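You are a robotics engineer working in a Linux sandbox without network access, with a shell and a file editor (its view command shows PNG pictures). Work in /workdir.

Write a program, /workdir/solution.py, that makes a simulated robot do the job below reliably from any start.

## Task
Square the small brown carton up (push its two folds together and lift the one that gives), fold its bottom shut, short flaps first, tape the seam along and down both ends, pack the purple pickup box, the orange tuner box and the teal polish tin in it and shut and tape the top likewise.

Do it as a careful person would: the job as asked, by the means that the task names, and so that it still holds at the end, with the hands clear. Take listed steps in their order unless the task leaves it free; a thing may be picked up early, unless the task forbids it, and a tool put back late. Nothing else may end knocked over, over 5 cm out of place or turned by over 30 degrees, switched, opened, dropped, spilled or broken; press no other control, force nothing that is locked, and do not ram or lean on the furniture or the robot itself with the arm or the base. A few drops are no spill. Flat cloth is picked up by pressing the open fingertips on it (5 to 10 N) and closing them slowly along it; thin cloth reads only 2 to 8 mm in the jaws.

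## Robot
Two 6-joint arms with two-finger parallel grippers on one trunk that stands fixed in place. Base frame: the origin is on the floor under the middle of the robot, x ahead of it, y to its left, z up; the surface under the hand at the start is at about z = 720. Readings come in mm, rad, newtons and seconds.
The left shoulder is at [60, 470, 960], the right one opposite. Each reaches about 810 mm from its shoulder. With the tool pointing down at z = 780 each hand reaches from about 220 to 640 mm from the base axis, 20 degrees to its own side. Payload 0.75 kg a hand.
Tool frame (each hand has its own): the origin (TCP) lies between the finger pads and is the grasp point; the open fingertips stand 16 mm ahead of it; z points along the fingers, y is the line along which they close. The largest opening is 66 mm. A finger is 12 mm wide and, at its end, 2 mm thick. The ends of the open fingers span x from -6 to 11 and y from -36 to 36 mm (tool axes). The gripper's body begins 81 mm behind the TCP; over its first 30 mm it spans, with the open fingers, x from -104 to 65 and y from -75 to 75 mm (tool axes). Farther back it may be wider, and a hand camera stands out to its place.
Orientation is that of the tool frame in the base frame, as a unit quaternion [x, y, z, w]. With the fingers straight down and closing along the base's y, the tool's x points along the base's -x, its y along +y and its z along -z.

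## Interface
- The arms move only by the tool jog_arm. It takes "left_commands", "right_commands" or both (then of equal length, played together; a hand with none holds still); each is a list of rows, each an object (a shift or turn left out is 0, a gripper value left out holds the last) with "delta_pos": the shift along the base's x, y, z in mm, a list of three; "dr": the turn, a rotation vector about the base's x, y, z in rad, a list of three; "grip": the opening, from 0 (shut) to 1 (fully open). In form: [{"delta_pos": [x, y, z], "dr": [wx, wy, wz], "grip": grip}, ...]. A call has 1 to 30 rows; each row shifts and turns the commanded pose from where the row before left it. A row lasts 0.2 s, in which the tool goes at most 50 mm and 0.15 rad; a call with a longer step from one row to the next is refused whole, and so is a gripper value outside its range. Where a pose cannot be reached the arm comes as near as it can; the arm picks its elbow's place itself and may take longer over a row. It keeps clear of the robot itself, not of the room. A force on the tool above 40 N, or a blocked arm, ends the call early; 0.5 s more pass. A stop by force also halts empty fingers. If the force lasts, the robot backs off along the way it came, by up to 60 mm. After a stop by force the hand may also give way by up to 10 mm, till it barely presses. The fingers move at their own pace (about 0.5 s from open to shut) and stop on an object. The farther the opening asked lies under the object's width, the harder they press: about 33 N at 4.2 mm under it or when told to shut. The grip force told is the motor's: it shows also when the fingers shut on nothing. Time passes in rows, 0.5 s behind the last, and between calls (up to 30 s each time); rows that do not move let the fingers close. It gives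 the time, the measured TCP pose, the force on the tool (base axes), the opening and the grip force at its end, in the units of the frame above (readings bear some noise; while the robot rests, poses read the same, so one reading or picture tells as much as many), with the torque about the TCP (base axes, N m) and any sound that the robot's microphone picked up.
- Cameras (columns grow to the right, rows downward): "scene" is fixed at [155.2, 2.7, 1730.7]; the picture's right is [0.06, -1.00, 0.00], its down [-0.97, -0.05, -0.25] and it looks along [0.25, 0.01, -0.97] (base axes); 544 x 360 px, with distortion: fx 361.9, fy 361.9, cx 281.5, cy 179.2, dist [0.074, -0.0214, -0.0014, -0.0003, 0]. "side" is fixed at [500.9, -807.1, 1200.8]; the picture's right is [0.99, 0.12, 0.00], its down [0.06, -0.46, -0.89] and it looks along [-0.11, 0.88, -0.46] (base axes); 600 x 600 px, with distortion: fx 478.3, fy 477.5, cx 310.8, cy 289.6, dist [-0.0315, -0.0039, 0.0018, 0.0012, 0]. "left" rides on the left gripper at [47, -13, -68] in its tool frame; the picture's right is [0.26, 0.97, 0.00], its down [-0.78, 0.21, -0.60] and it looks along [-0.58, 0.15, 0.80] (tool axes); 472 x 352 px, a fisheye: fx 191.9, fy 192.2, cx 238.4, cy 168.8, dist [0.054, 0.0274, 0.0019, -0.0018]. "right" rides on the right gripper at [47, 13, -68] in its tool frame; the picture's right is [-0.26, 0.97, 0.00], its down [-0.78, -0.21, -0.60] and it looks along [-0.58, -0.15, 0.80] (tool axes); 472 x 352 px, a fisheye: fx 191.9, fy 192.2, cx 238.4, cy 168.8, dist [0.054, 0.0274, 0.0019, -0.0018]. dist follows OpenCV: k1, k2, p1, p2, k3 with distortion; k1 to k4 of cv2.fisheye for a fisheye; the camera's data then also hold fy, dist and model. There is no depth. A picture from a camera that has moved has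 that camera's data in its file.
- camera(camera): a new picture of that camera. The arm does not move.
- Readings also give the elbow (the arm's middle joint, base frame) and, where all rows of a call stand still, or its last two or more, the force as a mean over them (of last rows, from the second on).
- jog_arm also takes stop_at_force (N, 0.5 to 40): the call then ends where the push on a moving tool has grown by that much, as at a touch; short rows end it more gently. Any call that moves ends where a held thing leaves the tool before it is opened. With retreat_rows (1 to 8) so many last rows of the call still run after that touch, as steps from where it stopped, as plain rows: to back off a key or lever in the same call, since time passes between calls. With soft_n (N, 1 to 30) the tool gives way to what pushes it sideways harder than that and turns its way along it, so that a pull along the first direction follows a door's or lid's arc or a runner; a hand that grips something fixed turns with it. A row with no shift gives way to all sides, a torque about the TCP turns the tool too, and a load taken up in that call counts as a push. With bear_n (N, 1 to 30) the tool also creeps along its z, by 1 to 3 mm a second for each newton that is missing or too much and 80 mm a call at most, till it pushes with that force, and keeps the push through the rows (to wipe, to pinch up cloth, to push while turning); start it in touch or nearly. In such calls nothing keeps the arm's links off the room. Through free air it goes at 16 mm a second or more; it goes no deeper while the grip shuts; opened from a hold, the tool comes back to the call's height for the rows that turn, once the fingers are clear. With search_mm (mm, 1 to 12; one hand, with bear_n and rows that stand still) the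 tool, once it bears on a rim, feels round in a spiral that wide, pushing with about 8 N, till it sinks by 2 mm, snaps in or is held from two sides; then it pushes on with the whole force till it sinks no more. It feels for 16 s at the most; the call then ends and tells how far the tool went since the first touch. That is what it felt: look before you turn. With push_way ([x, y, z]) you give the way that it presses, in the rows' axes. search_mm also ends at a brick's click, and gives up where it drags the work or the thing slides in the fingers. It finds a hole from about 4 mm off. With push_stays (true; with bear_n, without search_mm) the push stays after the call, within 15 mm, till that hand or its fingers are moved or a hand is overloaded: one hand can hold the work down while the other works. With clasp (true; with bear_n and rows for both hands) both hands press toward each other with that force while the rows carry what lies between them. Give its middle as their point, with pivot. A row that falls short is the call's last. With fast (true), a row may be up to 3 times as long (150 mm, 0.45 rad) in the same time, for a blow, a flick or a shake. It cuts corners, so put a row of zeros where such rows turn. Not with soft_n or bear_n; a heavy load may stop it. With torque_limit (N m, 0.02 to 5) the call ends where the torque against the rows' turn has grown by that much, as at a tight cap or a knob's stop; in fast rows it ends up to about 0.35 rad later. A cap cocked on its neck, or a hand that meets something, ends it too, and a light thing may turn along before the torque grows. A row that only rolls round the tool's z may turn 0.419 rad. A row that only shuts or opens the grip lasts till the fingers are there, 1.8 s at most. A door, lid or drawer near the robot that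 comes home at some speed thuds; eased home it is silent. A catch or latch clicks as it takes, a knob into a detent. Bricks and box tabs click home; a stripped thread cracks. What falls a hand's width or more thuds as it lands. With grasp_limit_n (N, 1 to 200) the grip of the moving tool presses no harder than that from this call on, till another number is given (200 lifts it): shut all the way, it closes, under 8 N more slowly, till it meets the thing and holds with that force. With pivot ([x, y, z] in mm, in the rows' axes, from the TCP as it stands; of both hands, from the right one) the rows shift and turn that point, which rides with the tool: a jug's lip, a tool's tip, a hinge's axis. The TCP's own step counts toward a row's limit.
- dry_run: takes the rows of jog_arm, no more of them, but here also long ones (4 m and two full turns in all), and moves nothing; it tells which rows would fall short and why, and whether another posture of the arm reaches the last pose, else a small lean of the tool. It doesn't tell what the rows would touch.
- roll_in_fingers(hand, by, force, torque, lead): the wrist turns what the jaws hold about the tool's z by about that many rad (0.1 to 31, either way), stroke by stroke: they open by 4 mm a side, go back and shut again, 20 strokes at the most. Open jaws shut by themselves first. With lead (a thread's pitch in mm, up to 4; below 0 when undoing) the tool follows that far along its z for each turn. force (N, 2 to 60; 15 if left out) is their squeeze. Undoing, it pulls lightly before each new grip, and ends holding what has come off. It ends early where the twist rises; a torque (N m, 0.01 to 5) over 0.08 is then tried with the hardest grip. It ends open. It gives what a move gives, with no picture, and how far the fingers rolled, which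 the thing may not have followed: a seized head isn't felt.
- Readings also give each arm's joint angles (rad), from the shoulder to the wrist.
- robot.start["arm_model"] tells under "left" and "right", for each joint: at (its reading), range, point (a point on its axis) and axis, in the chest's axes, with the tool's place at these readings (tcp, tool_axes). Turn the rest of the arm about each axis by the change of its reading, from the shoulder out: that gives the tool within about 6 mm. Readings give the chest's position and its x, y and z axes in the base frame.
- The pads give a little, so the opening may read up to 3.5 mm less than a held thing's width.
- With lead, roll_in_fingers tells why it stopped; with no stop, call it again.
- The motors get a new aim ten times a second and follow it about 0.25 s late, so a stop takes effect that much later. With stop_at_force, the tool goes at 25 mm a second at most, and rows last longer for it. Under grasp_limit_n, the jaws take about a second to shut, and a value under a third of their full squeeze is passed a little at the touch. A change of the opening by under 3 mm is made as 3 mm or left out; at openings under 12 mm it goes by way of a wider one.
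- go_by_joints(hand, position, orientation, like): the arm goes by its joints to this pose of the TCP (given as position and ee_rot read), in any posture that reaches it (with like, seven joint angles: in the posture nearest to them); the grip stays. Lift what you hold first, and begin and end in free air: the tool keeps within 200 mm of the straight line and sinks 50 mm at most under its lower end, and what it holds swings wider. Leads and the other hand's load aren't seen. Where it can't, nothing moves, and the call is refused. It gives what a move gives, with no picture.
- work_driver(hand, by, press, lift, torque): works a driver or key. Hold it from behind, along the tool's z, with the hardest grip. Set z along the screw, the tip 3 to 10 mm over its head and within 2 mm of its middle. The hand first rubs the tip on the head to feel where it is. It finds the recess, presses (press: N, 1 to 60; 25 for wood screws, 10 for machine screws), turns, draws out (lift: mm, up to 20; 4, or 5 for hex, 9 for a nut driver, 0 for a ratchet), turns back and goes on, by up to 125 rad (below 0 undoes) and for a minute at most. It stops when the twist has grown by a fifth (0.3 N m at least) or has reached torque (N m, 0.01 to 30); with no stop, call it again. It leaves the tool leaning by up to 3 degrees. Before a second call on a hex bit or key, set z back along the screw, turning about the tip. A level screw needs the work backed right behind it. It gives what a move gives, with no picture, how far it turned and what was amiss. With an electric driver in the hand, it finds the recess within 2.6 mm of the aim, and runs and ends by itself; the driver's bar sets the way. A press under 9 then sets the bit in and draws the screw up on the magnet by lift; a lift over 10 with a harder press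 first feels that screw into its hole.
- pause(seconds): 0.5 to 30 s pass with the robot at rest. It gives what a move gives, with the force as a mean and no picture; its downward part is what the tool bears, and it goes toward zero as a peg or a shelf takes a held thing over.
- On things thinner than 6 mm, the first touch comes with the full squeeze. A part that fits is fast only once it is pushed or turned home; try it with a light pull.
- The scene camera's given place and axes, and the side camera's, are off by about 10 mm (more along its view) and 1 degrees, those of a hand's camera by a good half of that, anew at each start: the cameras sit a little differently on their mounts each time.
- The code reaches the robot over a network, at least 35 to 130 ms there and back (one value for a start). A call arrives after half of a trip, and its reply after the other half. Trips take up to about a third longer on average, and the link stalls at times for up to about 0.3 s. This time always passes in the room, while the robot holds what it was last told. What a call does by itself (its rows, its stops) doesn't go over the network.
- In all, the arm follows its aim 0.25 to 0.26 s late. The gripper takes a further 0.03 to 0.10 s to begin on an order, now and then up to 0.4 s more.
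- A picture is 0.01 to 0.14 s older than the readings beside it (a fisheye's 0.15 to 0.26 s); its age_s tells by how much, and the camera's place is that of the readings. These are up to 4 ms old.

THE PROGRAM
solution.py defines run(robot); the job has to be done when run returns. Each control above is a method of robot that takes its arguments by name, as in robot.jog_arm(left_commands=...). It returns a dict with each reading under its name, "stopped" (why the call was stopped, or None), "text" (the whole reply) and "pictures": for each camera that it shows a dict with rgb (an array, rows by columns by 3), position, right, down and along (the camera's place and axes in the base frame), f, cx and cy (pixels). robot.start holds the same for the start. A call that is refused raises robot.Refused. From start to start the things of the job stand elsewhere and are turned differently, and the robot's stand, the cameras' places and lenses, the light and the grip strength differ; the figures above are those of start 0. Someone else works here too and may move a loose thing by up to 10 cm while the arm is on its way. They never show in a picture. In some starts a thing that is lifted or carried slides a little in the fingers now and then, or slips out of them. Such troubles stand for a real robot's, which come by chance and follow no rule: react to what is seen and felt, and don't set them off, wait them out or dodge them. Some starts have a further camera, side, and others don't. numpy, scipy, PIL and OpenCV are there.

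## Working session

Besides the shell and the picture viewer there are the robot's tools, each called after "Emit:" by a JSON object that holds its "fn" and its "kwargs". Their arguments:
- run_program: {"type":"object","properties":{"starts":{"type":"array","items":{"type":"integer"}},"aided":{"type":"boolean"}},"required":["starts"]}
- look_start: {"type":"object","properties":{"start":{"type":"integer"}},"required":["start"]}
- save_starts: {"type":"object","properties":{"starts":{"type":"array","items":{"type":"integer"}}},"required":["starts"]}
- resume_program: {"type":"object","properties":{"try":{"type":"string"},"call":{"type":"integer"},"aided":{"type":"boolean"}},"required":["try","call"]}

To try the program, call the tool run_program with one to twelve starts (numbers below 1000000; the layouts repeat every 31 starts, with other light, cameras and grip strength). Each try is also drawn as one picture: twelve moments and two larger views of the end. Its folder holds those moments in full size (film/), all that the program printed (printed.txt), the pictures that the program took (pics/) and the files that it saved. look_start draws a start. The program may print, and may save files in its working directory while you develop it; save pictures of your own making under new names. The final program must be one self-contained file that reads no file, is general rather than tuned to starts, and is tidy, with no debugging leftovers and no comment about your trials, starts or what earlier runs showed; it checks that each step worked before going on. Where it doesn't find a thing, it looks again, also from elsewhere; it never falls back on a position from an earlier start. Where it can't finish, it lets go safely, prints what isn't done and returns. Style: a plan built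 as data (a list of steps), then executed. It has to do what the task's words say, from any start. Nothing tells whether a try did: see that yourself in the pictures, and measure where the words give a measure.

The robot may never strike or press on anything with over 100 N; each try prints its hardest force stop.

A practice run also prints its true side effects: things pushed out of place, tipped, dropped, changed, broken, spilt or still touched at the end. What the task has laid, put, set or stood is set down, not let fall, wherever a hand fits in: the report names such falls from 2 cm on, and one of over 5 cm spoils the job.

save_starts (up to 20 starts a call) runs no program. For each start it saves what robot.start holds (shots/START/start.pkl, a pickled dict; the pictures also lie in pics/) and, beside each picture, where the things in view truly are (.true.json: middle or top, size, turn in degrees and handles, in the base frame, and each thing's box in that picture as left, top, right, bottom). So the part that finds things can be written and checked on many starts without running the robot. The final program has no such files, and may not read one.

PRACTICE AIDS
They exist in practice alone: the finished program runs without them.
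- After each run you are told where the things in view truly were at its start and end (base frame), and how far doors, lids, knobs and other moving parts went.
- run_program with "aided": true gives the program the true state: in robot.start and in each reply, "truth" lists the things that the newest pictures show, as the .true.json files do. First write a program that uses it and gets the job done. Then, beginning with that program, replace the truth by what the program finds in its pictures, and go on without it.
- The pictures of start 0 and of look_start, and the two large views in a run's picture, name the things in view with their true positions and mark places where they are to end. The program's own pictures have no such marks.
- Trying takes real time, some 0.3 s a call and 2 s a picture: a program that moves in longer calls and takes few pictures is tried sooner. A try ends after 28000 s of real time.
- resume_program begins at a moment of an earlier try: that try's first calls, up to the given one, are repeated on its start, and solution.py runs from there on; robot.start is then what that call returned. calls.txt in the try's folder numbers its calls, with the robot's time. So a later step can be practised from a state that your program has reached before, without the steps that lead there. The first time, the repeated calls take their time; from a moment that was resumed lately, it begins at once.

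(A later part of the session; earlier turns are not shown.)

```bash
cd /workdir && grep -n -B6 -A6 "not to be seen" runs/104_start3080/log.txt | cut -c1-220 | head -80
```

```text
130-383 (160 np.float64(-31) np.float64(38)) R[181 7 -42] L33 t-1 y-2 in [15 0 -3] [1 3 -6] e[1 -2 1] f[-4 -2 -5] o23 C[382 -141] d-48 
131-384 (160 60 20) R[176 12 54] L16 t-2 y-1 in [16 -2 -3] [1 4 -4] e[-2 1 0] f[1 2 -5] o23 C[382 -141] d-48 
132-387 left off C[382 -138 841] d-47 th87
133-392 over home R[-345 -61 -157] L11 t22 y-20 in [14 3 4] [0 0 -2] e[1 0 1] f[1 -2 4] o22 C[382 -138] d-47 
134-396 down R[-326 -82 -144] L88 t57 y0 in [10 4 1] [0 -41 0] e[0 0 -1] f[2 -1 -2] o22 C[382 -138] d-47 
135-411  resync left [5 4 11]
136:418 tape the bottom: the gun is not to be seen
137-418 TROUBLE [('tape', 2423), ('find_again', 1489), ('find', 1485)] 
138-423  l e[-1 -1 -1] f[1 1 0] r e[-1 -3 -6] f[2 2 0] C[382 -138 841] d-47 th87
139-428  look carton m0.65 n228 err [-1 1 0] th0 [0 0 90 90] C[382 -138 841] d-47 th87 B[90 90 0 0]
140-429  stripe scene [75 71 80 75 72 74 72 71 71 69 69 70]
141-436  look carton m0.61 n388 err [-1 1 0] th0 [0 0 0 0] C[382 -138 841] d-47 th87
142-438  stripe left [93 95 96 96 94 93 95 93 94 94 96 95]
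--
347-925 (123 -60 26 -6 0 10) R[129 -3 -55] L30 t4 y-4 in [21 -1 0] [7 -7 -11] e[1 -1 8] f[10 2 -1] o25 C[391 -145] d-53 
348-926 (160 np.float64(-29) np.float64(39)) R[182 14 -46] L34 t-3 y-4 in [24 -1 1] [1 2 -7] e[1 0 -1] f[-4 -3 -4] o23 C[391 -145] d-53 
349-927 (160 60 20) R[178 15 48] L16 t-4 y-2 in [24 -2 3] [1 3 -5] e[-2 -1 -5] f[4 3 -4] o23 C[391 -145] d-53 
350-930 left off C[391 -144 772] d-53 th87 B[90 0 90 0]
351-935 over home R[-340 -15 -87] L9 t27 y-15 in [22 3 6] [1 -6 -1] e[1 0 1] f[3 -5 4] o22 C[391 -144] d-53 
352-939 down R[-324 -47 -77] L85 t57 y-1 in [18 4 1] [0 -40 0] e[1 0 0] f[1 -1 -2] o22 C[391 -144] d-53 
353:960 tape the top: the gun is not to be seen
354-960 TROUBLE [('tape', 2423), ('find_again', 1489), ('find', 1485)] [(527, 'purple pickup box'), (593, 'purple pickup box'), (726, 'purple pickup box'), (726, 'orange tuner box'), (726, 'teal polish tin'), (835, 'oran
355-965  l e[0 -4 -4] f[2 1 0] r e[-6 -6 -8] f[1 3 0] C[391 -144 772] d-53 th87 B[90 0 90 0]
356-970  look carton m0.61 n180 err [-1 2 0] th0 [0 0 0 0] C[391 -144 772] d-53 th87 B[90 0 90 0]
357-971  stripe scene [74 72 72 73 71 72 72 71 70 70 69 69]
358-979  look carton m0.60 n296 err [-1 1 0] th0 [0 0 0 0] C[391 -144 772] d-53 th87 B[90 0 90 0]
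359-982  stripe left [91 89 90 93 94 92 92 90 92 88 87 88]
```

```bash
cd /workdir && cat src/i_tape.py
```

```text
# ---------------------------------------------------------------------------------------------------------------------
# Taping. The gun runs from the right end to the left one, held from the near side.
# ---------------------------------------------------------------------------------------------------------------------
TAPING = (388, -148, -49)
PITCH, LIFTED, SEAT = 40, 27, -4.5
ON_TOP, ON_END = 11.5, LONG / 2 + CARD + 12

# Stages of the roller: along the seam, above the flaps, the gun's lean ahead, the push ahead and down, and how far it
# is aimed to the far side to make up for the gun's twisting in the jaws.
READY = [(-190, 50, -10), (-150, 22, -15), (-140, -56, -15, 0, 0, -3)]
FIRST_END = [(-ON_END, -56, -15, 4, 0, -1), (-ON_END, -56, -15, 8, 0, 2), (-ON_END, -4, -15, 8, 0, 6)]
FIRST_CORNER = [(-ON_END, -4, -14, 0, 0, 0), (-135, 24, -14)]
FIRST_HALF = [(-60, ON_TOP, 0, 1, 8, 5), (-12, ON_TOP, 0, 1, 8, 5), (-12, ON_TOP, 0, 0, 8, 4)]
SECOND_HALF = [(40, ON_TOP, 10, 1, 8, 2), (70, ON_TOP, 28, 2, 8, 2),
               (88, ON_TOP, 45, 1, 7, 3), (108, ON_TOP, 53, 1, 7, 4)]
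SECOND_CORNER = [(120, 13, 53, 0, 1, 5), (144, 8, 53, 0, 0, 2)]
SECOND_END = [(ON_END, -16, 54, -4, 0, 3), (ON_END, -16, 54, -8, 0, 7),
              (ON_END, -35, 54, -8, 1, 11), (ON_END, -62, 48, -8, 1, 13)]
CUT = [(ON_END, -62, 41, -7, 0, 12), (ON_END, -61, 34, -7, 0, 12), (ON_END + 3, -60, 26, -6, 0, 10)]


def held_gun(pitch):
    """The gun in the tool's axes, pitched so far toward the fingertips."""
    axes = np.column_stack([vec(cosd(pitch), 0, sind(pitch)), -Y, vec(sind(pitch), 0, -cosd(pitch))])
    return Gun(-axes @ Gun.GRIP, axes)


def twisted(held, R, force):
    """The held gun as it prises the jaws apart under its weight and a push of the roller."""
    moment = np.cross(held.point(*Gun.ROLL), R.T @ -Z * held.weight) + np.cross(held.point(*Gun.ROLLER), R.T @ -force)
    angle = np.sign(moment[2]) * np.interp(abs(moment[2]), (0, 300, 600, 1100, 2000), (0, 1.5, 8, 15, 18))
    return held.moved(np.r_[np.zeros(3), held.axes[2] * angle - Y * abs(angle) / 6])


def rolling(carton, held, along, height, lean, ahead=0, down=0, aside=0):
    travel = -carton.axes[:, 0]
    u, w = -Z * cosd(lean) - travel * sind(lean), Z * sind(lean) - travel * cosd(lean)
    axes, force = np.column_stack([u, w, np.cross(u, w)]), travel * ahead - Z * down
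    gun = twisted(held, axes @ held.axes.T, force)
    point = carton.middle + Z * (LONG_HINGE + CARD / 2 + height) + travel * along + np.cross(travel, Z) * aside
    return Pose.touching(point, axes @ gun.axes.T, gun.point(*Gun.ROLLER), None, force)


def lifting(gun, pitch, twist, draw=0):
    """The hand's way down to the handle, and up with it while the roller's end stays on the table, drawn so far back."""
    def raised(steep):
        axes = flat @ turn(Y, steep)
        shift = (flat - axes) @ vec(199, 0, -21) - flat[:, 0] * np.interp(steep, (0, 24), (0, draw))
        return Pose(gun.point(*Gun.GRIP) + shift, axes @ held_gun(min(steep, pitch)).axes.T)

    flat = turn(Z, twist) @ gun.axes
    return [replace(raised(0) + Z * 110, gap=52), *map(raised, np.linspace(0, pitch + LIFTED, 7))]


def carrying(low, ready, held, sense):
    """From the gun's home to the carton, keeping it so steep that it does not pivot in the fingers."""
    before, after = (azimuth(pose.R @ held.axes[:, 2]) for pose in (low, ready))
    whole, hub = (after - before) % 360 - 360 * (sense < 0), ready.p - vec(0, 70, 0)
    start = low + Z * 80
    return [replace(start.turned(Z, whole * share, start.p), p=start.p + (hub - start.p) * (share, share, share ** 0.5))
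            for share in np.linspace(0, 1, 7)] + [ready]


def fetching(job, gun, held, twist, draw, sense):
    lift = lifting(gun, 90 - np.degrees(np.arccos(held.axes[2, 0])), twist, draw)
    return lift, carrying(lift[-1], rolling(job.carton, held, *READY[0]), held, sense)


def best_fetch(job, gun, held, limit=16):
    """The hand's twist against the handle, how far it draws the gun back, and the sense in which the wrist rolls."""
    def cost(choice):
        path = sum(fetching(job, gun, held, *choice), [])
        room = job.right.track(in_step({job.right: path}, 200, 50)[job.right], False)[1]
        return lack(room, 0.09) + abs(choice[0]) / 30 + choice[1] / 300

    return min(product(range(-limit, limit + 1, 2), (0, 30, 60, 90), (1, -1)), key=cost)


def holding_down(carton, along, aside, stance, gap):
    """The left hand's way onto the shut flaps, so far along the seam and toward the far side."""
    travel = -carton.axes[:, 0]
    point = carton.middle + Z * (LONG_HINGE + CARD / 2) + travel * along + np.cross(travel, Z) * aside
    pose = Pose.touching(point, aim(carton.yaw + stance[0], *stance[1:]), TIP_LOW, gap)
    return [pose + Z * (25 if aside else 62), replace(pose, force=-Z * 6), replace(pose, force=-Z * 18)]


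def gun_below(job):
    """A last look at the lying gun, from just above its handle."""
    before, views = job.things['gun'], job.views(job.right, fixed=())
    seen = job.spot_in(views, 'gun', before, before.middle, 40) or (
        job.look('gun', views) and job.things['gun'].red_handle(views) > 8)
    if not seen or norm(job.things['gun'].middle - before.middle) > 22:
        raise Trouble('the gun has moved')
    return job.things['gun']


def grip_handle(job, grip, force):
    """Grasp the lying gun. If someone else has moved it, it now belongs where it lies."""
    if job.gun_left and norm(job.things['gun'].middle - job.gun_left.middle) > 25:
        job.gun_home = job.things['gun']
    job.gun_left = None
    job.settle({job.right: grip + Z * 4}, speed=70)
    job.feel(job.right, grip + -Z * 9)
    job.move({job.right: grip}, speed=20)
    job.grasp(job.right, 'gun', 14, 30, force)


def take_gun(job):
    """Lift the handle in a light grip till the gun has its pitch, then hold it fast and bring it to the carton."""
    hand, held, gun = job.right, held_gun(PITCH), job.things['gun']
    twist, draw, sense = best_fetch(job, gun, held)
    job.reach(hand, sum(fetching(job, gun, held, twist, draw, sense), []), 'gun')
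    twist += gun.yaw - gun_below(job).yaw
    (_, grip, *lift), carry = fetching(job, job.things['gun'], held, twist, draw, sense)
    grip_handle(job, grip, 15)
    rg(job, 'grasped %s %s/%s' % (twist, sense, draw))
    hand.held = held
    job.settle({hand: lift}, speed=60, spin=15)
    rg(job, 'raised')
    job.grasp(hand, 'gun', 14, 30)
    job.move({hand: carry}, spin=30)
    rg(job, 'ready')


def put_gun_back(job):
    hand, travel = job.right, -job.carton.axes[:, 0]
    choice = best_fetch(job, job.gun_home, hand.held, 20)
    (above, flat, *lift, raised), carry = fetching(job, job.gun_home, hand.held, *choice)
    over = carry[-1] + travel * ((hand.goal.point(hand.held.point(*Gun.ROLLER)) - carry[-1].point()) @ travel)
    nearest = min(range(len(carry)), key=lambda k: norm(turn_between(carry[k].R, hand.goal.R)))
    way = [over + Z * 35, carry[-1] + Z * 35] * (nearest >= len(carry) - 2) + carry[nearest::-1]
    job.move({hand: [*way, raised + Z * 40]}, spin=30)
    job.settle({hand: raised + Z * 3}, speed=30)
    rg(job, 'over home')
    job.grip({hand: 0}, grasp_limit_n=15)
    job.move({hand: lift[::-1]}, speed=50, spin=14)
    hand.held = None
    job.settle({hand: flat + Z * 3}, speed=25)
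    rg(job, 'down')
    job.let_go(hand, 52)
    job.things['gun'] = job.gun_home
    job.move({hand: above}, speed=90)


def slide_gun(job, goal):
    """Take the lying gun by its handle and slide it to the goal, turned as nearly like it as the wrist allows."""
    def path(gun, twists):
        return [*lifting(gun, 0, twists[0])[:2], lifting(goal, 0, twists[1])[1]]

    hand, gun = job.right, job.things['gun']
    twists = min(product(range(-16, 17, 8), repeat=2),
                 key=lambda twists: job.effort({hand: path(gun, twists)}, 'gun') + np.abs(twists).sum() / 50)
    job.reach(hand, path(gun, twists), 'gun')
    _, grip, end = path(gun_below(job), twists)
    grip_handle(job, grip, 200)
    job.settle({hand: end}, speed=40, spin=12)
    rg(job, 'slid')
    job.let_go(hand, 52)
    job.things['gun'] = goal
    job.shift({hand: Z * 110}, speed=90)
    job.find_again('gun')


def straighten_gun(job):
    """Slide the gun to where it was taken from, if it has come down elsewhere."""
    for _ in range(3):
        gun, home = job.things['gun'], job.gun_home
        if norm(gun.middle - home.middle) < 34 and abs(wrap(gun.yaw - home.yaw)) < 24:
            job.gun_left = gun
            return
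        slide_gun(job, home)
    raise Trouble('the gun does not slide into its place')


def follow_gun(job):
    """See with the right hand's own camera how the gun has shifted in its jaws. A twist in them does not last."""
    hand, (view,) = job.right, job.views(job.right, fixed=())
    gun = before = twisted(hand.held, hand.at.R, np.zeros(3)).carried(hand.at)
    for _ in range(3):
        gun, clear = on_handle(gun, view)
    job.noted('gun', gun, Fit(0, clear, 0, 0, 0))
    if clear > 1.5 and norm(gun.point(*Gun.ROLLER) - before.point(*Gun.ROLLER)) < 45:
        shift = (gun.point(*Gun.GRIP) - before.point(*Gun.GRIP)) @ before.axes
        turned = turn_between(before.axes, gun.axes) @ before.axes
        hand.held = hand.held.moved(np.r_[shift, np.clip(turned, (-45, -45, -1.5), (45, 45, 1.5))])


def look_at_gun(job, seat=0):
    """See how far the gun has slid and pitched in the right hand. Across the handle the jaws seat it."""
    hand, views = job.right, job.views(job.left, fixed=['scene'])
    views[1].leave_out(job.carton.faces()[:4].reshape(-1, 3), 2)
    (slid, _, sunk, pitched, _), share = tinted(twisted(hand.held, hand.at.R, np.zeros(3)).carried(hand.at), views)
    if share < 0.5:
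        raise Trouble('the gun does not sit in the hand as it should')
    hand.held = hand.held.moved([slid, seat, sunk, 0, pitched, 0])
    job.noted('gun', twisted(hand.held, hand.at.R, np.zeros(3)).carried(hand.at), Fit(0, share, 0, 0, 0))


def hold_down(job, along, aside, stances, gap, stages):
    """Press the left fingers on the flaps, clear of the right hand and the gun at the stages."""
    def path(carton, stance):
        return holding_down(carton, along, aside, stance, gap)

    left, right = job.hands
    busy = right.track([rolling(job.carton, right.held, *stage) for stage in stages], False)[0]
    boxes = job.obstacles('carton') + [box for q in busy for box in right.boxes(q)]
    stance = min(stances, key=lambda stance: round(strain(left, path(job.carton, stance), boxes)[0], 1))
    job.reach(left, path(job.carton, stance), 'carton')
    above, *press = path(job.carton if aside else job.check('carton', left), stance)
    job.settle({left: above})
    job.move({left: press}, speed=35)
    sh(job, 'held %s' % (stance,), left)
    job.things['carton'] = job.carton.bent(90, 90, 90, 90)


def roll(job, stages, speed=30, move=Job.move):
    """Take the roller through the stages, with the gun leaning a little less where the arm would be stretched straight."""
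    hand = job.right
    for along, height, lean, *push in stages:
        poses = [rolling(job.carton, hand.held, along, height, lean - less, *push) for less in range(6)]
        move(job, {hand: next((pose for pose in poses if hand.span(pose) < 586), poses[-1])}, speed=speed, spin=14)
        rg(job, (along, height, lean, *push))
        if abs(hand.miss @ job.carton.axes[:, 0]) > 34:
            raise Trouble('the roller is not where it should be on the carton')


def land_on_first_end(job):
    roll(job, READY[2:], 60, Job.settle)
    return FIRST_END


def land_on_top(job):
    """Set the roller down just beyond the first edge; farther on, if it drops off the edge. The stages from there on."""
    for along in (-85, -72, -60):
        roll(job, [(along, 24, -6, 0, 0, 2)], move=Job.settle)
        roll(job, [(along, ON_TOP, -6, 0, 6, 3)])
        if job.right.miss[2] > -5:
            return FIRST_HALF
        roll(job, FIRST_CORNER[-1:])
    raise Trouble('the roller does not come to rest on the flaps')


def land_on_second_end(job):
    """Bring the roller against the second end just under the edge; lower, if it rides up. The stages from there on."""
    for height in (-16, -25, -34):
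        roll(job, [(144, height, 53, 0, 0, -1)], move=Job.settle)
        roll(job, [(ON_END - 4, height, 54, 0, 0, 1), (ON_END, height, 54, -3, 0, 3)])
        if job.right.miss @ job.carton.axes[:, 0] < 12:
            return [(stage[0], min(stage[1], height), *stage[2:]) for stage in SECOND_END]
        roll(job, SECOND_CORNER[-1:])
    raise Trouble('the roller does not come to rest on the end')


def lay(job, land, retreat):
    """Land the roller and roll on, listening for the tape coming off the roll. If it stays silent, try to either side."""
    for aside in (-11, 22, -11):
        stages, job.sounds = land(job), ''
        roll(job, stages)
        if 'rip' in job.sounds:
            return
        roll(job, [retreat])
        job.right.learn(np.cross(Z, job.carton.axes[:, 0]) * aside)
    raise Trouble('the tape does not take hold')


def tape_first_half(job):
    hold_down(job, 40, 0, [(0, 42), (0, 38), (0, 47)], JAWS, FIRST_HALF[-1:])
    roll(job, READY[1:2], 80, Job.settle)
    job.check('carton', job.left)
    look_at_gun(job, SEAT)
    lay(job, land_on_first_end, (-142, -4, -15))
    roll(job, FIRST_CORNER)
    follow_gun(job)
    lay(job, land_on_top, (-14, 28, 0))


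def tape_second_half(job):
    left = job.left
    job.release(left)
    job.shift({left: Z * 30 - job.carton.axes[:, 0] * 25}, speed=60)
    job.shift({left: np.cross(Z, job.carton.axes[:, 0]) * 110}, speed=90)
    hold_down(job, 10, 53, product((-45, -55, -35), (54, 48, 60), (-45, 0)), 0, FIRST_HALF[-1:] + SECOND_HALF + CUT[:1])
    roll(job, SECOND_HALF + SECOND_CORNER)
    follow_gun(job)
    lay(job, land_on_second_end, (148, -58, 50))
    roll(job, CUT)


def lift_off(job):
    """Take the gun out and up from wherever it is at the carton, and only then the hand that holds the carton."""
    left, right = job.hands
    gun, carton = twisted(right.held, right.at.R, np.zeros(3)).carried(right.at), job.carton
    along, aside, height = (gun.point(*Gun.ROLLER) - carton.middle - Z * LONG_HINGE) @ turn(Z, carton.yaw + 180)
    if abs(along) < 175 and abs(aside) < 70 and height < 50:
        out = along if height > -10 and abs(along) < 100 else 160 if along > 0 else -150
        lean = np.degrees(np.arcsin(gun.axes[:, 0] @ carton.axes[:, 0]))
        roll(job, [(out, height + 6, min(lean, 45)), (out, 60, min(lean, 20))], 70)
    job.release(left)
    rise = np.clip(carton.middle[2] + LONG_HINGE + 75 - left.at.p[2], 0, 60)
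    job.shift({left: (Z - carton.axes[:, 0] / 3) * rise})
    job.park(left)
    sh(job, 'left off')


def stripe(view, start, end, across, glossy=False):
    """The least by which a band stands out from the card on the way from start to end, by its colour or by glare."""
    def contrast(middle):
        band, beside = abs(offsets - middle) < 16, abs(offsets - middle) > 32
        red, yellow, tone = np.median(values[..., band], -1) - np.median(values[..., beside], -1)
        return np.maximum(red + yellow, glossy * (tone + abs(red) + abs(yellow)))

    offsets = np.arange(-62, 63, 2.0)
    pixels = view.camera.pixel(np.linspace(start, end, 12)[:, None] + offsets[:, None] * across)
    values = np.array([sample(plane, pixels) for plane in (view.redness, view.yellowness, view.tone)])
    best = max(map(contrast, range(-16, 17, 4)), key=np.mean)
    log('  stripe', view.name, (best * 100).round())
    return best.min()


def taped(job):
    """Whether tape shows along the seam and down both ends, and the flaps stay flat."""
    job.park()
    carton = job.carton
    top, along, across = carton.middle + Z * LONG_HINGE, carton.axes[:, 0], np.cross(Z, carton.axes[:, 0])
    if stripe(job.views(fixed=['scene'])[0], top - along * 96, top + along * 96, across, glossy=True) < 0.16:
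        return False
    for hand in job.hands:
        job.reach(hand, [replace(from_end(carton, hand, (0, 48), -90, 70, 30), gap=JAWS)])
    views = job.views(*job.hands)
    job.look('carton', views)
    job.park()
    edges = [top - along * hand.side * (LONG / 2 + CARD) for hand in job.hands]
    ends = [stripe(view, edge - Z * 9, edge - Z * 38, across) for view, edge in zip(views[-2:], edges)]
    return min(ends) > 0.3 and job.carton.upper_bends.min() > 78


def tape(job):
    bring(job, *TAPING)
    if taped(job):
        return
    job.find_again('gun')
    take_gun(job)
    tape_first_half(job)
    tape_second_half(job)
    lift_off(job)
    put_gun_back(job)
    job.find_again('gun')
    job.see('carton')
    if not taped(job):
        raise Trouble('the tape does not hold the seam and both ends')
```

```bash
cd /workdir && cat src/f_job.py src/y_plan.py
```

```text
# ---------------------------------------------------------------------------------------------------------------------
# What is known of the bench, and the moves and looks that all steps share
# ---------------------------------------------------------------------------------------------------------------------
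PARK = (285, 552, 1090, 20, 10, 0)
LOOKOUTS = [(450, 200, 920, -80, 50, 160), (280, -30, 940, 10, 25, -5), (330, 100, 970, -30, 20, 0),
            (420, 220, 920, -125, 35, -35), (270, -30, 930, 20, 50, -130), (260, 290, 920, -80, 30, -25)]


def posture(hand, row):
    """Joint angles for a row of x, y, z, azimuth, tilt and roll of the left hand; mirrored for the right one."""
    x, y, z, toward, tilt, roll = row
    return hand.track([Pose(vec(x, y * hand.side, z), aim(toward * hand.side, tilt, roll * hand.side))], False)[0][0]


def lack(have, ample):
    """A cost that is 0 where there is ample room and 1 where there is none."""
    return max(0.0, 1 - have / ample) ** 2


def strain(hand, poses, boxes):
    """The cost of following the poses past the boxes, and the joint angles to begin with."""
    options, steps = [], in_step({hand: poses}, 200, 50)[hand]
    hardest = int(np.argmax([norm(pose.force) for pose in steps]))
    for flipped in (False, True):
        q, room = hand.track(steps, flipped)
        cost = lack(room, 0.2) + 0.02 * (flipped != (hand.joints[4] < 0))
        if cost < 30:
            stretch = norm(hand.pose(q[hardest] + hand.give(q[hardest], steps[hardest])).p - hand.pose(q[hardest]).p)
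            cost += lack(62 - stretch, 12) + lack(hand.clearance(q, boxes, max(pose.gap or 0 for pose in poses)).min(), 25)
        options.append((cost, q[0]))
    return min(options, key=lambda option: option[0])


def room_for(thing, boxes):
    """How far the thing keeps off the boxes, seen from above."""
    corners = np.array([box.corners() for box in thing.boxes()])[:, BOX_EDGES]
    points = corners[:, :, :1] + (corners[:, :, 1:] - corners[:, :, :1]) * np.linspace(0, 1, 5)[:, None]
    return min(replace(box, size=box.size + Z * 400).distance(points).min() for box in boxes)


def descend(cost, values, steps):
    """Values near the given ones at which the cost is low, by trying ever shorter steps along each of them."""
    values = np.array(values, float)
    best = cost(values)
    for size in (1, 0.5, 0.25):
        for _ in range(6):
            tries = [values + step * size for step in np.concatenate([np.diag(steps), -np.diag(steps)])]
            costs = [cost(attempt) for attempt in tries]
            if min(costs) >= best:
                break
            best, values = min(costs), tries[int(np.argmin(costs))]
    return best, values


def minimise(cost, *ranges):
    """The least cost and its values, from the best few points of a grid."""
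    starts = sorted(product(*ranges), key=cost)[:3]
    return min((descend(cost, start, [(r[1] - r[0]) / 2 for r in ranges]) for start in starts), key=lambda found: found[0])


class Job(Rig):
    def __init__(self, robot):
        super().__init__(robot)
        self.errors = {name: np.zeros(6) for name in ('scene', 'side') if name in robot.start['pictures']}
        self.things, self.leaflet, self.calibrated = {}, [], False
        self.gun_home, self.gun_left, self.gun_astray = None, None, False
        self.work, self.creased, self.doubted, self.packed = None, set(), [], {}

    @property
    def carton(self):
        return self.things['carton']

    def resting(self, *but):
        """The things that no hand holds."""
        return [thing for name, thing in self.things.items() if name not in (*but, self.left.holds, self.right.holds)]

    def obstacles(self, *but):
        return self.leaflet + [box for thing in self.resting(*but) for box in thing.boxes()]

    def views(self, *hands, fixed=None):
        """New pictures from the hands' cameras and from those that stand still."""
        if hands:
            self.wait(0.5)
        return [view_of(self.call('camera', camera=name)['pictures'][name], name, self.hands, self.errors.get(name))
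                for name in [*(self.errors if fixed is None else fixed), *(hand.name for hand in hands)]]

    def go(self, hand, joints, gap=JAWS):
        """Go through free air to the joint angles, round the carton rather than between its flaps."""
        hulls = [thing.hull() for thing in self.resting() if isinstance(thing, Carton)]
        self.swing(hand, joints, self.obstacles() + hulls, gap)

    def park(self, *hands):
        """Take the hands out of the way. A move by the joints sets their commanded pose anew, if touches have shifted it."""
        for hand in hands or self.hands:
            if np.abs(posture(hand, PARK) - hand.joints).max() > 0.15:
                self.go(hand, posture(hand, PARK))
                if norm((hand.reading.p - hand.sent.p) * (1, 1, 0.5)) > 8:
                    log('  resync', hand.name, (hand.reading.p - hand.sent.p).round())
                    self.by_joints(hand, posture(hand, PARK))

    def reach(self, hand, poses, *touched):
        """Go to the first pose in a posture from which the hand can follow the rest."""
        cost, q = strain(hand, poses, self.obstacles(*touched))
        if cost > 2.5:
            raise Trouble(f'the {hand.name} hand has no room for its next move')
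        self.go(hand, q, poses[0].gap)

    def grasp(self, hand, what, least, most, force=200):
        """Shut the fingers. If they do not find a thing of the right width, open them again before the hand moves."""
        opening = hand.gap
        self.grip({hand: 0}, grasp_limit_n=force)
        if not least < hand.gap < most:
            if not hand.holds:
                self.grip({hand: opening})
            raise Trouble(f'the {what} is not between the fingers')
        hand.holds = what

    def effort(self, paths, *touched):
        boxes = self.obstacles(*touched)
        return sum(strain(hand, poses, boxes)[0] for hand, poses in paths.items())

    def both(self, pairs):
        """Paths for the two hands from pairs of poses."""
        return {hand: list(poses) for hand, poses in zip(self.hands, zip(*pairs))}

    def look(self, name, views, guesses=(), radius=0, angle=0):
        """Bring a thing's place up to date, searching so far round the guesses. False if it is not seen there."""
        guesses = list(guesses or [self.things[name]])
        if radius:
            afar, yaws = [view for view in views if not view.hand], np.arange(-angle, angle + 1, 3)
            peaks = [peak for guess in guesses for peak in sweep(guess, afar, radius, yaws)]
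            guesses = guesses[:1] + [guess for _, guess in sorted(peaks, key=lambda peak: -peak[0])[:5]]
        (found,), result = best_fit(guesses, views, self.resting(name, 'board'))
        seen = result.match > (0.4 if name == 'carton' and self.calibrated else 0.3) and result.count > 12
        if seen:
            self.things[name] = found
        self.noted(name, found, result)
        return seen

    def see(self, name, *guesses):
        """Find a thing again, with the hands out of the way."""
        self.park()
        views = self.views()
        if not any(self.look(name, views, guesses, radius, angle) for radius, angle in ((39, 15), (126, 36), (220, 90))):
            raise Trouble(f'the {name} is not where or as it should be')
        return self.things[name]

    def check(self, name, *hands):
        """A last look at a thing from the hands that are about to touch it."""
        before = self.things[name]
        if not self.look(name, self.views(*hands)) or norm(self.things[name].middle - before.middle) > 20:
            raise Trouble(f'the {name} has moved')
        return self.things[name]

    def check_closely(self, name, hand):
        """A last look at a box or the tin. A poor match stops the hand, but only once at the same place."""
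        before = self.things[name]
        found, match = fit_close(before, *self.views(hand, fixed=()))
        log('  close', name, '%.2f' % match, (found.middle - before.middle).round())
        if match < 0.85 and all(norm(place - before.middle) > 10 for place in self.doubted):
            self.doubted.append(before.middle)
            raise Trouble(f'the {name} has moved')
        self.things[name] = found
        return found

    def find(self, name, thing, around, radius):
        """Look for a thing that lies flat: with the hands parked, then from elsewhere, and at last farther round."""
        def all_views():
            self.park()
            yield self.views(self.right if name == 'gun' else self.left)
            for hand, row in product(self.hands, LOOKOUTS[1:3]):
                self.park(self.other(hand))
                self.go(hand, posture(hand, row))
                yield self.views(hand, fixed=())

        tried = []
        for views in all_views():
            if self.spot_in(views, name, thing, around, radius):
                return
            tried.append(views)
        if not any(self.spot_in(views, name, thing, around, 2.5 * radius) for views in tried):
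            raise Trouble(f'the {name} is not to be seen')

    def find_again(self, name):
        """Find a box, the tin or the gun near its last place, on the board or beside it."""
        self.find(name, self.things[name], self.things[name].middle, 170)
        thing, (board,) = self.things[name], self.things['board'].boxes()
        if name in goods():
            raised = board.distance(at_height(thing.middle, board.middle[2])) < 0
            self.things[name] = replace(thing, middle=thing.laid().middle + Z * board.size[2] * raised)
            self.park()
            self.look(name, self.views(self.left))
        return self.things[name]

    def masked(self, view, name):
        """The view without the other things, which might be taken for the named one."""
        view = copy(view)
        view.usable = view.usable.copy()
        for box in self.obstacles(name, 'board', *(goods() if name == 'board' else ())):
            view.leave_out(box.corners(), 0)
        for box in self.leaflet:
            view.leave_out(box.corners(), 4)
        return view

    def spot_in(self, views, name, thing, around, radius):
        """Whether the thing shows by its colours in any of the views from above, and then by its edges in all of them."""
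        guesses = [guess for view in views if view.name != 'side'
                   for guess in spot(thing, self.masked(view, name), around, radius)]
        return bool(guesses) and self.look(name, views, guesses)


def survey(job):
    """Find all things, and learn from them where the cameras and the fingertips truly are."""
    job.things.clear()
    job.park()
    fixed = job.views()
    job.leaflet = find_leaflet(fixed[0])
    wanted = [('carton', flat_carton(), vec(400, -150, 0), 280), ('board', order_board(), vec(420, 200, 0), 280),
              *((name, thing, vec(420, 200, 0), 330) for name, thing in goods().items())]
    for name, *search in wanted:
        if not job.spot_in(fixed[:1], name, *search):
            job.find(name, *search)
            job.park()
    views = list(fixed)
    for hand in job.hands:
        for row in LOOKOUTS:
            job.go(hand, posture(hand, row))
            views += job.views(hand, fixed=())
        job.park(hand)
    marks = ['carton', 'board', 'purple box', 'orange box']
    fitted, offs = calibrate([job.things[name] for name in marks], views, job.hands)
    if fixed[0] not in offs or min(sum(view.hand is hand for view in offs) for hand in job.hands) < 4:
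        raise Trouble('the pictures do not agree with each other')
    job.errors = {view.name: offs[view] for view in fixed if view in offs}
    job.things.update(zip(marks, fitted))
    job.calibrated = True
    views = job.views()
    job.leaflet = find_leaflet(views[0])
    for name, *search in wanted:
        if name not in marks or not job.look(name, views):
            job.find(name, *search)
    job.find('gun', Gun(vec(0, 0, TABLE + 29), np.eye(3)), vec(420, -470, 0), 240)
    job.gun_home = job.gun_left = job.things['gun']


# ---------------------------------------------------------------------------------------------------------------------
# The plan
# ---------------------------------------------------------------------------------------------------------------------
ATTEMPTS = 5
PLAN = [
    ('look round and calibrate', survey),
    ('square the carton up', square_up),
    ('stand it on end', stand_up),
    ('fold the short bottom flaps', fold_short_flaps),
    ('fold the long bottom flaps', fold_long_flaps),
    ('tape the bottom', tape),
    ('leave the gun where it was', straighten_gun),
    ('turn the carton over', turn_over),
    ('pack the purple box', pack, 'purple box'),
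    ('pack the orange box', pack, 'orange box'),
    ('pack the tin', pack, 'tin'),
    ('fold the short top flaps', fold_short_flaps),
    ('fold the long top flaps', fold_long_flaps),
    ('tape the top', tape),
    ('leave the gun where it was', straighten_gun),
]


def let_go_safely(job):
    """Put down what the hands hold, and draw them back the way their fingers point."""
    job.release(job.right)
    if job.right.holds == 'gun' and job.right.held and job.right.gap > 10:
        lift_off(job)
        put_gun_back(job)
    job.release(job.left)
    for hand in sorted(job.hands, key=lambda hand: bool(hand.held)):
        name = hand.holds
        job.gun_astray |= name == 'gun'
        if hand.held and hand.gap < 10:
            job.things[name] = hand.held.carried(hand.at).laid()
            job.let_go(hand, JAWS)
        elif hand.held:
            high = max(hand.at.p[2], CARRYING)
            job.move({hand: [replace(pose, p=at_height(pose.p, high)) for pose in (hand.at, hand.source)]}, speed=100)
            set_down(job, hand, name, hand.source)
        elif name:
            job.let_go(hand, min(JAWS, hand.gap + 30))
        if hand.clearance(hand.joints[None], job.obstacles())[0] < 25:
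            job.move({hand: [hand.goal.back(60), hand.goal.back(60) + Z * 50]}, speed=60)
        job.park(hand)


def find_carton(job):
    """Find the carton again, however far it stands open or its upper flaps are folded."""
    carton = job.carton
    shapes = [carton.sheared(shear) for shear in SHEARS] if carton.lying else [
        carton.bent(long, short, long, short) for long, short in ((0, 0), (0, 25), (0, 62), (25, 86), (52, 87))]
    job.park()
    views = job.views()
    places = [place for shape in [carton, *shapes] for _, place in sweep(shape, views, 90, np.arange(-30, 31, 3), 2)]
    if not job.look('carton', views, [carton, *places]):
        job.see('carton', carton, *shapes)


def attempt(job, what, do, *arguments):
    """Do a step, and after any trouble look afresh and try again. False if it cannot be done."""
    for number in range(ATTEMPTS):
        try:
            if number and 'carton' in job.things:
                find_carton(job)
            if job.gun_astray:
                recover_gun(job)
            do(job, *arguments)
            return True
        except Exception as trouble:
            print(f'{what}: {trouble}')
            job.noted_trouble(trouble)
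        for _ in range(3):
            try:
                let_go_safely(job)
                break
            except Exception as trouble:
                print(f'letting go: {trouble}')
    return False


def run(robot):
    job = Job(robot)
    for number, step in enumerate(PLAN):
        if not attempt(job, *step):
            print('Not done: ' + '; '.join(what for what, *_ in PLAN[number:]))
            return
    print('The carton is packed, shut and taped.')
```

```bash
cd /workdir && grep -n "gun" runs/104_start3080/log.txt | cut -c1-220; sed -n 130,140p runs/104_start3080/log.txt | cut -c1-200; sed -n 405,422p runs/104_start3080/calls.txt | cut -c1-200; ls runs/104_start3080/pics | tail -150 | tr '\n' ' '
```

```text
4:60  look gun m0.61 n106 err [0 -5 0]
6:77  look gun m0.74 n226 err [-3 1 1]
79:306  look gun m0.78 n152 err [-3 1 1]
80:309  look gun m0.61 n109 err [0 -6 0]
88:340  look gun m0.82 n0 roller err [-1 1 -2] [1 0 1]
96:350  look gun m2.67 n0 roller err [0 4 -1] [-1 0 1]
115:371  look gun m0.11 n0 roller err [756 382 -1112] [1 43 14]
136:418 tape the bottom: the gun is not to be seen
144:438 == 6 leave the gun where it was t830
296:848  look gun m0.75 n171 err [-3 1 0]
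297:852  look gun m0.59 n111 err [0 -5 -1]
305:883  look gun m0.80 n0 roller err [0 2 -1] [0 1 1]
314:891  look gun m2.59 n0 roller err [-1 4 1] [0 0 1]
332:913  look gun m0.11 n0 roller err [607 215 -693] [0 -9 -16]
353:960 tape the top: the gun is not to be seen
361:982 == 14 leave the gun where it was t1782
383 (160 np.float64(-31) np.float64(38)) R[181 7 -42] L33 t-1 y-2 in [15 0 -3] [1 3 -6] e[1 -2 1] f[-4 -2 -5] o23 C[382 -141] d-48 
384 (160 60 20) R[176 12 54] L16 t-2 y-1 in [16 -2 -3] [1 4 -4] e[-2 1 0] f[1 2 -5] o23 C[382 -141] d-48 
387 left off C[382 -138 841] d-47 th87
392 over home R[-345 -61 -157] L11 t22 y-20 in [14 3 4] [0 0 -2] e[1 0 1] f[1 -2 4] o22 C[382 -138] d-47 
396 down R[-326 -82 -144] L88 t57 y0 in [10 4 1] [0 -41 0] e[0 0 -1] f[2 -1 -2] o22 C[382 -138] d-47 
411  resync left [5 4 11]
418 tape the bottom: the gun is not to be seen
418 TROUBLE [('tape', 2423), ('find_again', 1489), ('find', 1485)] 
423  l e[-1 -1 -1] f[1 1 0] r e[-1 -3 -6] f[2 2 0] C[382 -138 841] d-47 th87
428  look carton m0.65 n228 err [-1 1 0] th0 [0 0 90 90] C[382 -138 841] d-47 th87 B[90 90 0 0]
429  stripe scene [75 71 80 75 72 74 72 71 71 69 69 70]
405 762.3 s jog_arm
406 763.4 s pause
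407 763.4 s camera
408 767.2 s jog_arm
409 768.2 s pause
410 768.3 s camera
411 773.4 s jog_arm
412 774.2 s go_by_joints
413 780.3 s jog_arm
414 781.4 s pause
415 781.4 s camera
416 785.7 s jog_arm
417 786.7 s pause
418 786.8 s camera
419 790.8 s pause
420 790.8 s camera
421 790.9 s camera
422 790.9 s camera
704_left.json 704_left.png 707_left.json 707_left.png 724_scene.json 724_scene.png 725_side.json 725_side.png 726_left.json 726_left.png 728_scene.json 728_scene.png 729_side.json 729_side.png 730_left.json 730_left.png 733_right.json 733_right.png 750_scene.json 750_scene.png 751_side.json 751_side.png 752_scene.json 752_scene.png 755_scene.json 755_scene.png 756_side.json 756_side.png 767_scene.json 767_scene.png 768_side.json 768_side.png 772_scene.json 772_scene.png 773_left.json 773_left.png 774_right.json 774_right.png 776_scene.json 776_scene.png 777_side.json 777_side.png 778_left.json 778_left.png 779_right.json 779_right.png 790_scene.json 790_scene.png 791_side.json 791_side.png 795_scene.json 795_scene.png 796_left.json 796_left.png 797_right.json 797_right.png 799_scene.json 799_scene.png 800_side.json 800_side.png 801_left.json 801_left.png 802_right.json 802_right.png 808_scene.json 808_scene.png 809_left.json 809_left.png 810_right.json 810_right.png 812_scene.json 812_scene.png 813_side.json 813_side.png 814_left.json 814_left.png 815_right.json 815_right.png 838_scene.json 838_scene.png 839_side.json 839_side.png 843_scene.json 843_scene.png 844_side.json 844_side.png 845_left.json 845_left.png 846_right.json 846_right.png 858_scene.json 858_scene.png 859_side.json 859_side.png 864_scene.json 864_scene.png 865_side.json 865_side.png 877_scene.json 877_scene.png 878_side.json 878_side.png 879_scene.json 879_scene.png 881_scene.json 881_scene.png 882_side.json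 882_side.png 883_right.json 883_right.png 887_right.json 887_right.png 902_scene.json 902_scene.png 903_side.json 903_side.png 904_left.json 904_left.png 913_scene.json 913_scene.png 914_side.json 914_side.png 915_left.json 915_left.png 917_scene.json 917_scene.png 918_left.json 918_left.png 926_right.json 926_right.png 948_right.json 948_right.png 981_scene.json 981_scene.png 982_side.json 982_side.png 983_right.json 983_right.png 986_left.json 986_left.png 989_left.json 989_left.png 993_right.json 993_right.png 996_right.json 996_right.png 998_scene.json 998_scene.png 999_side.json 999_side.png 
```

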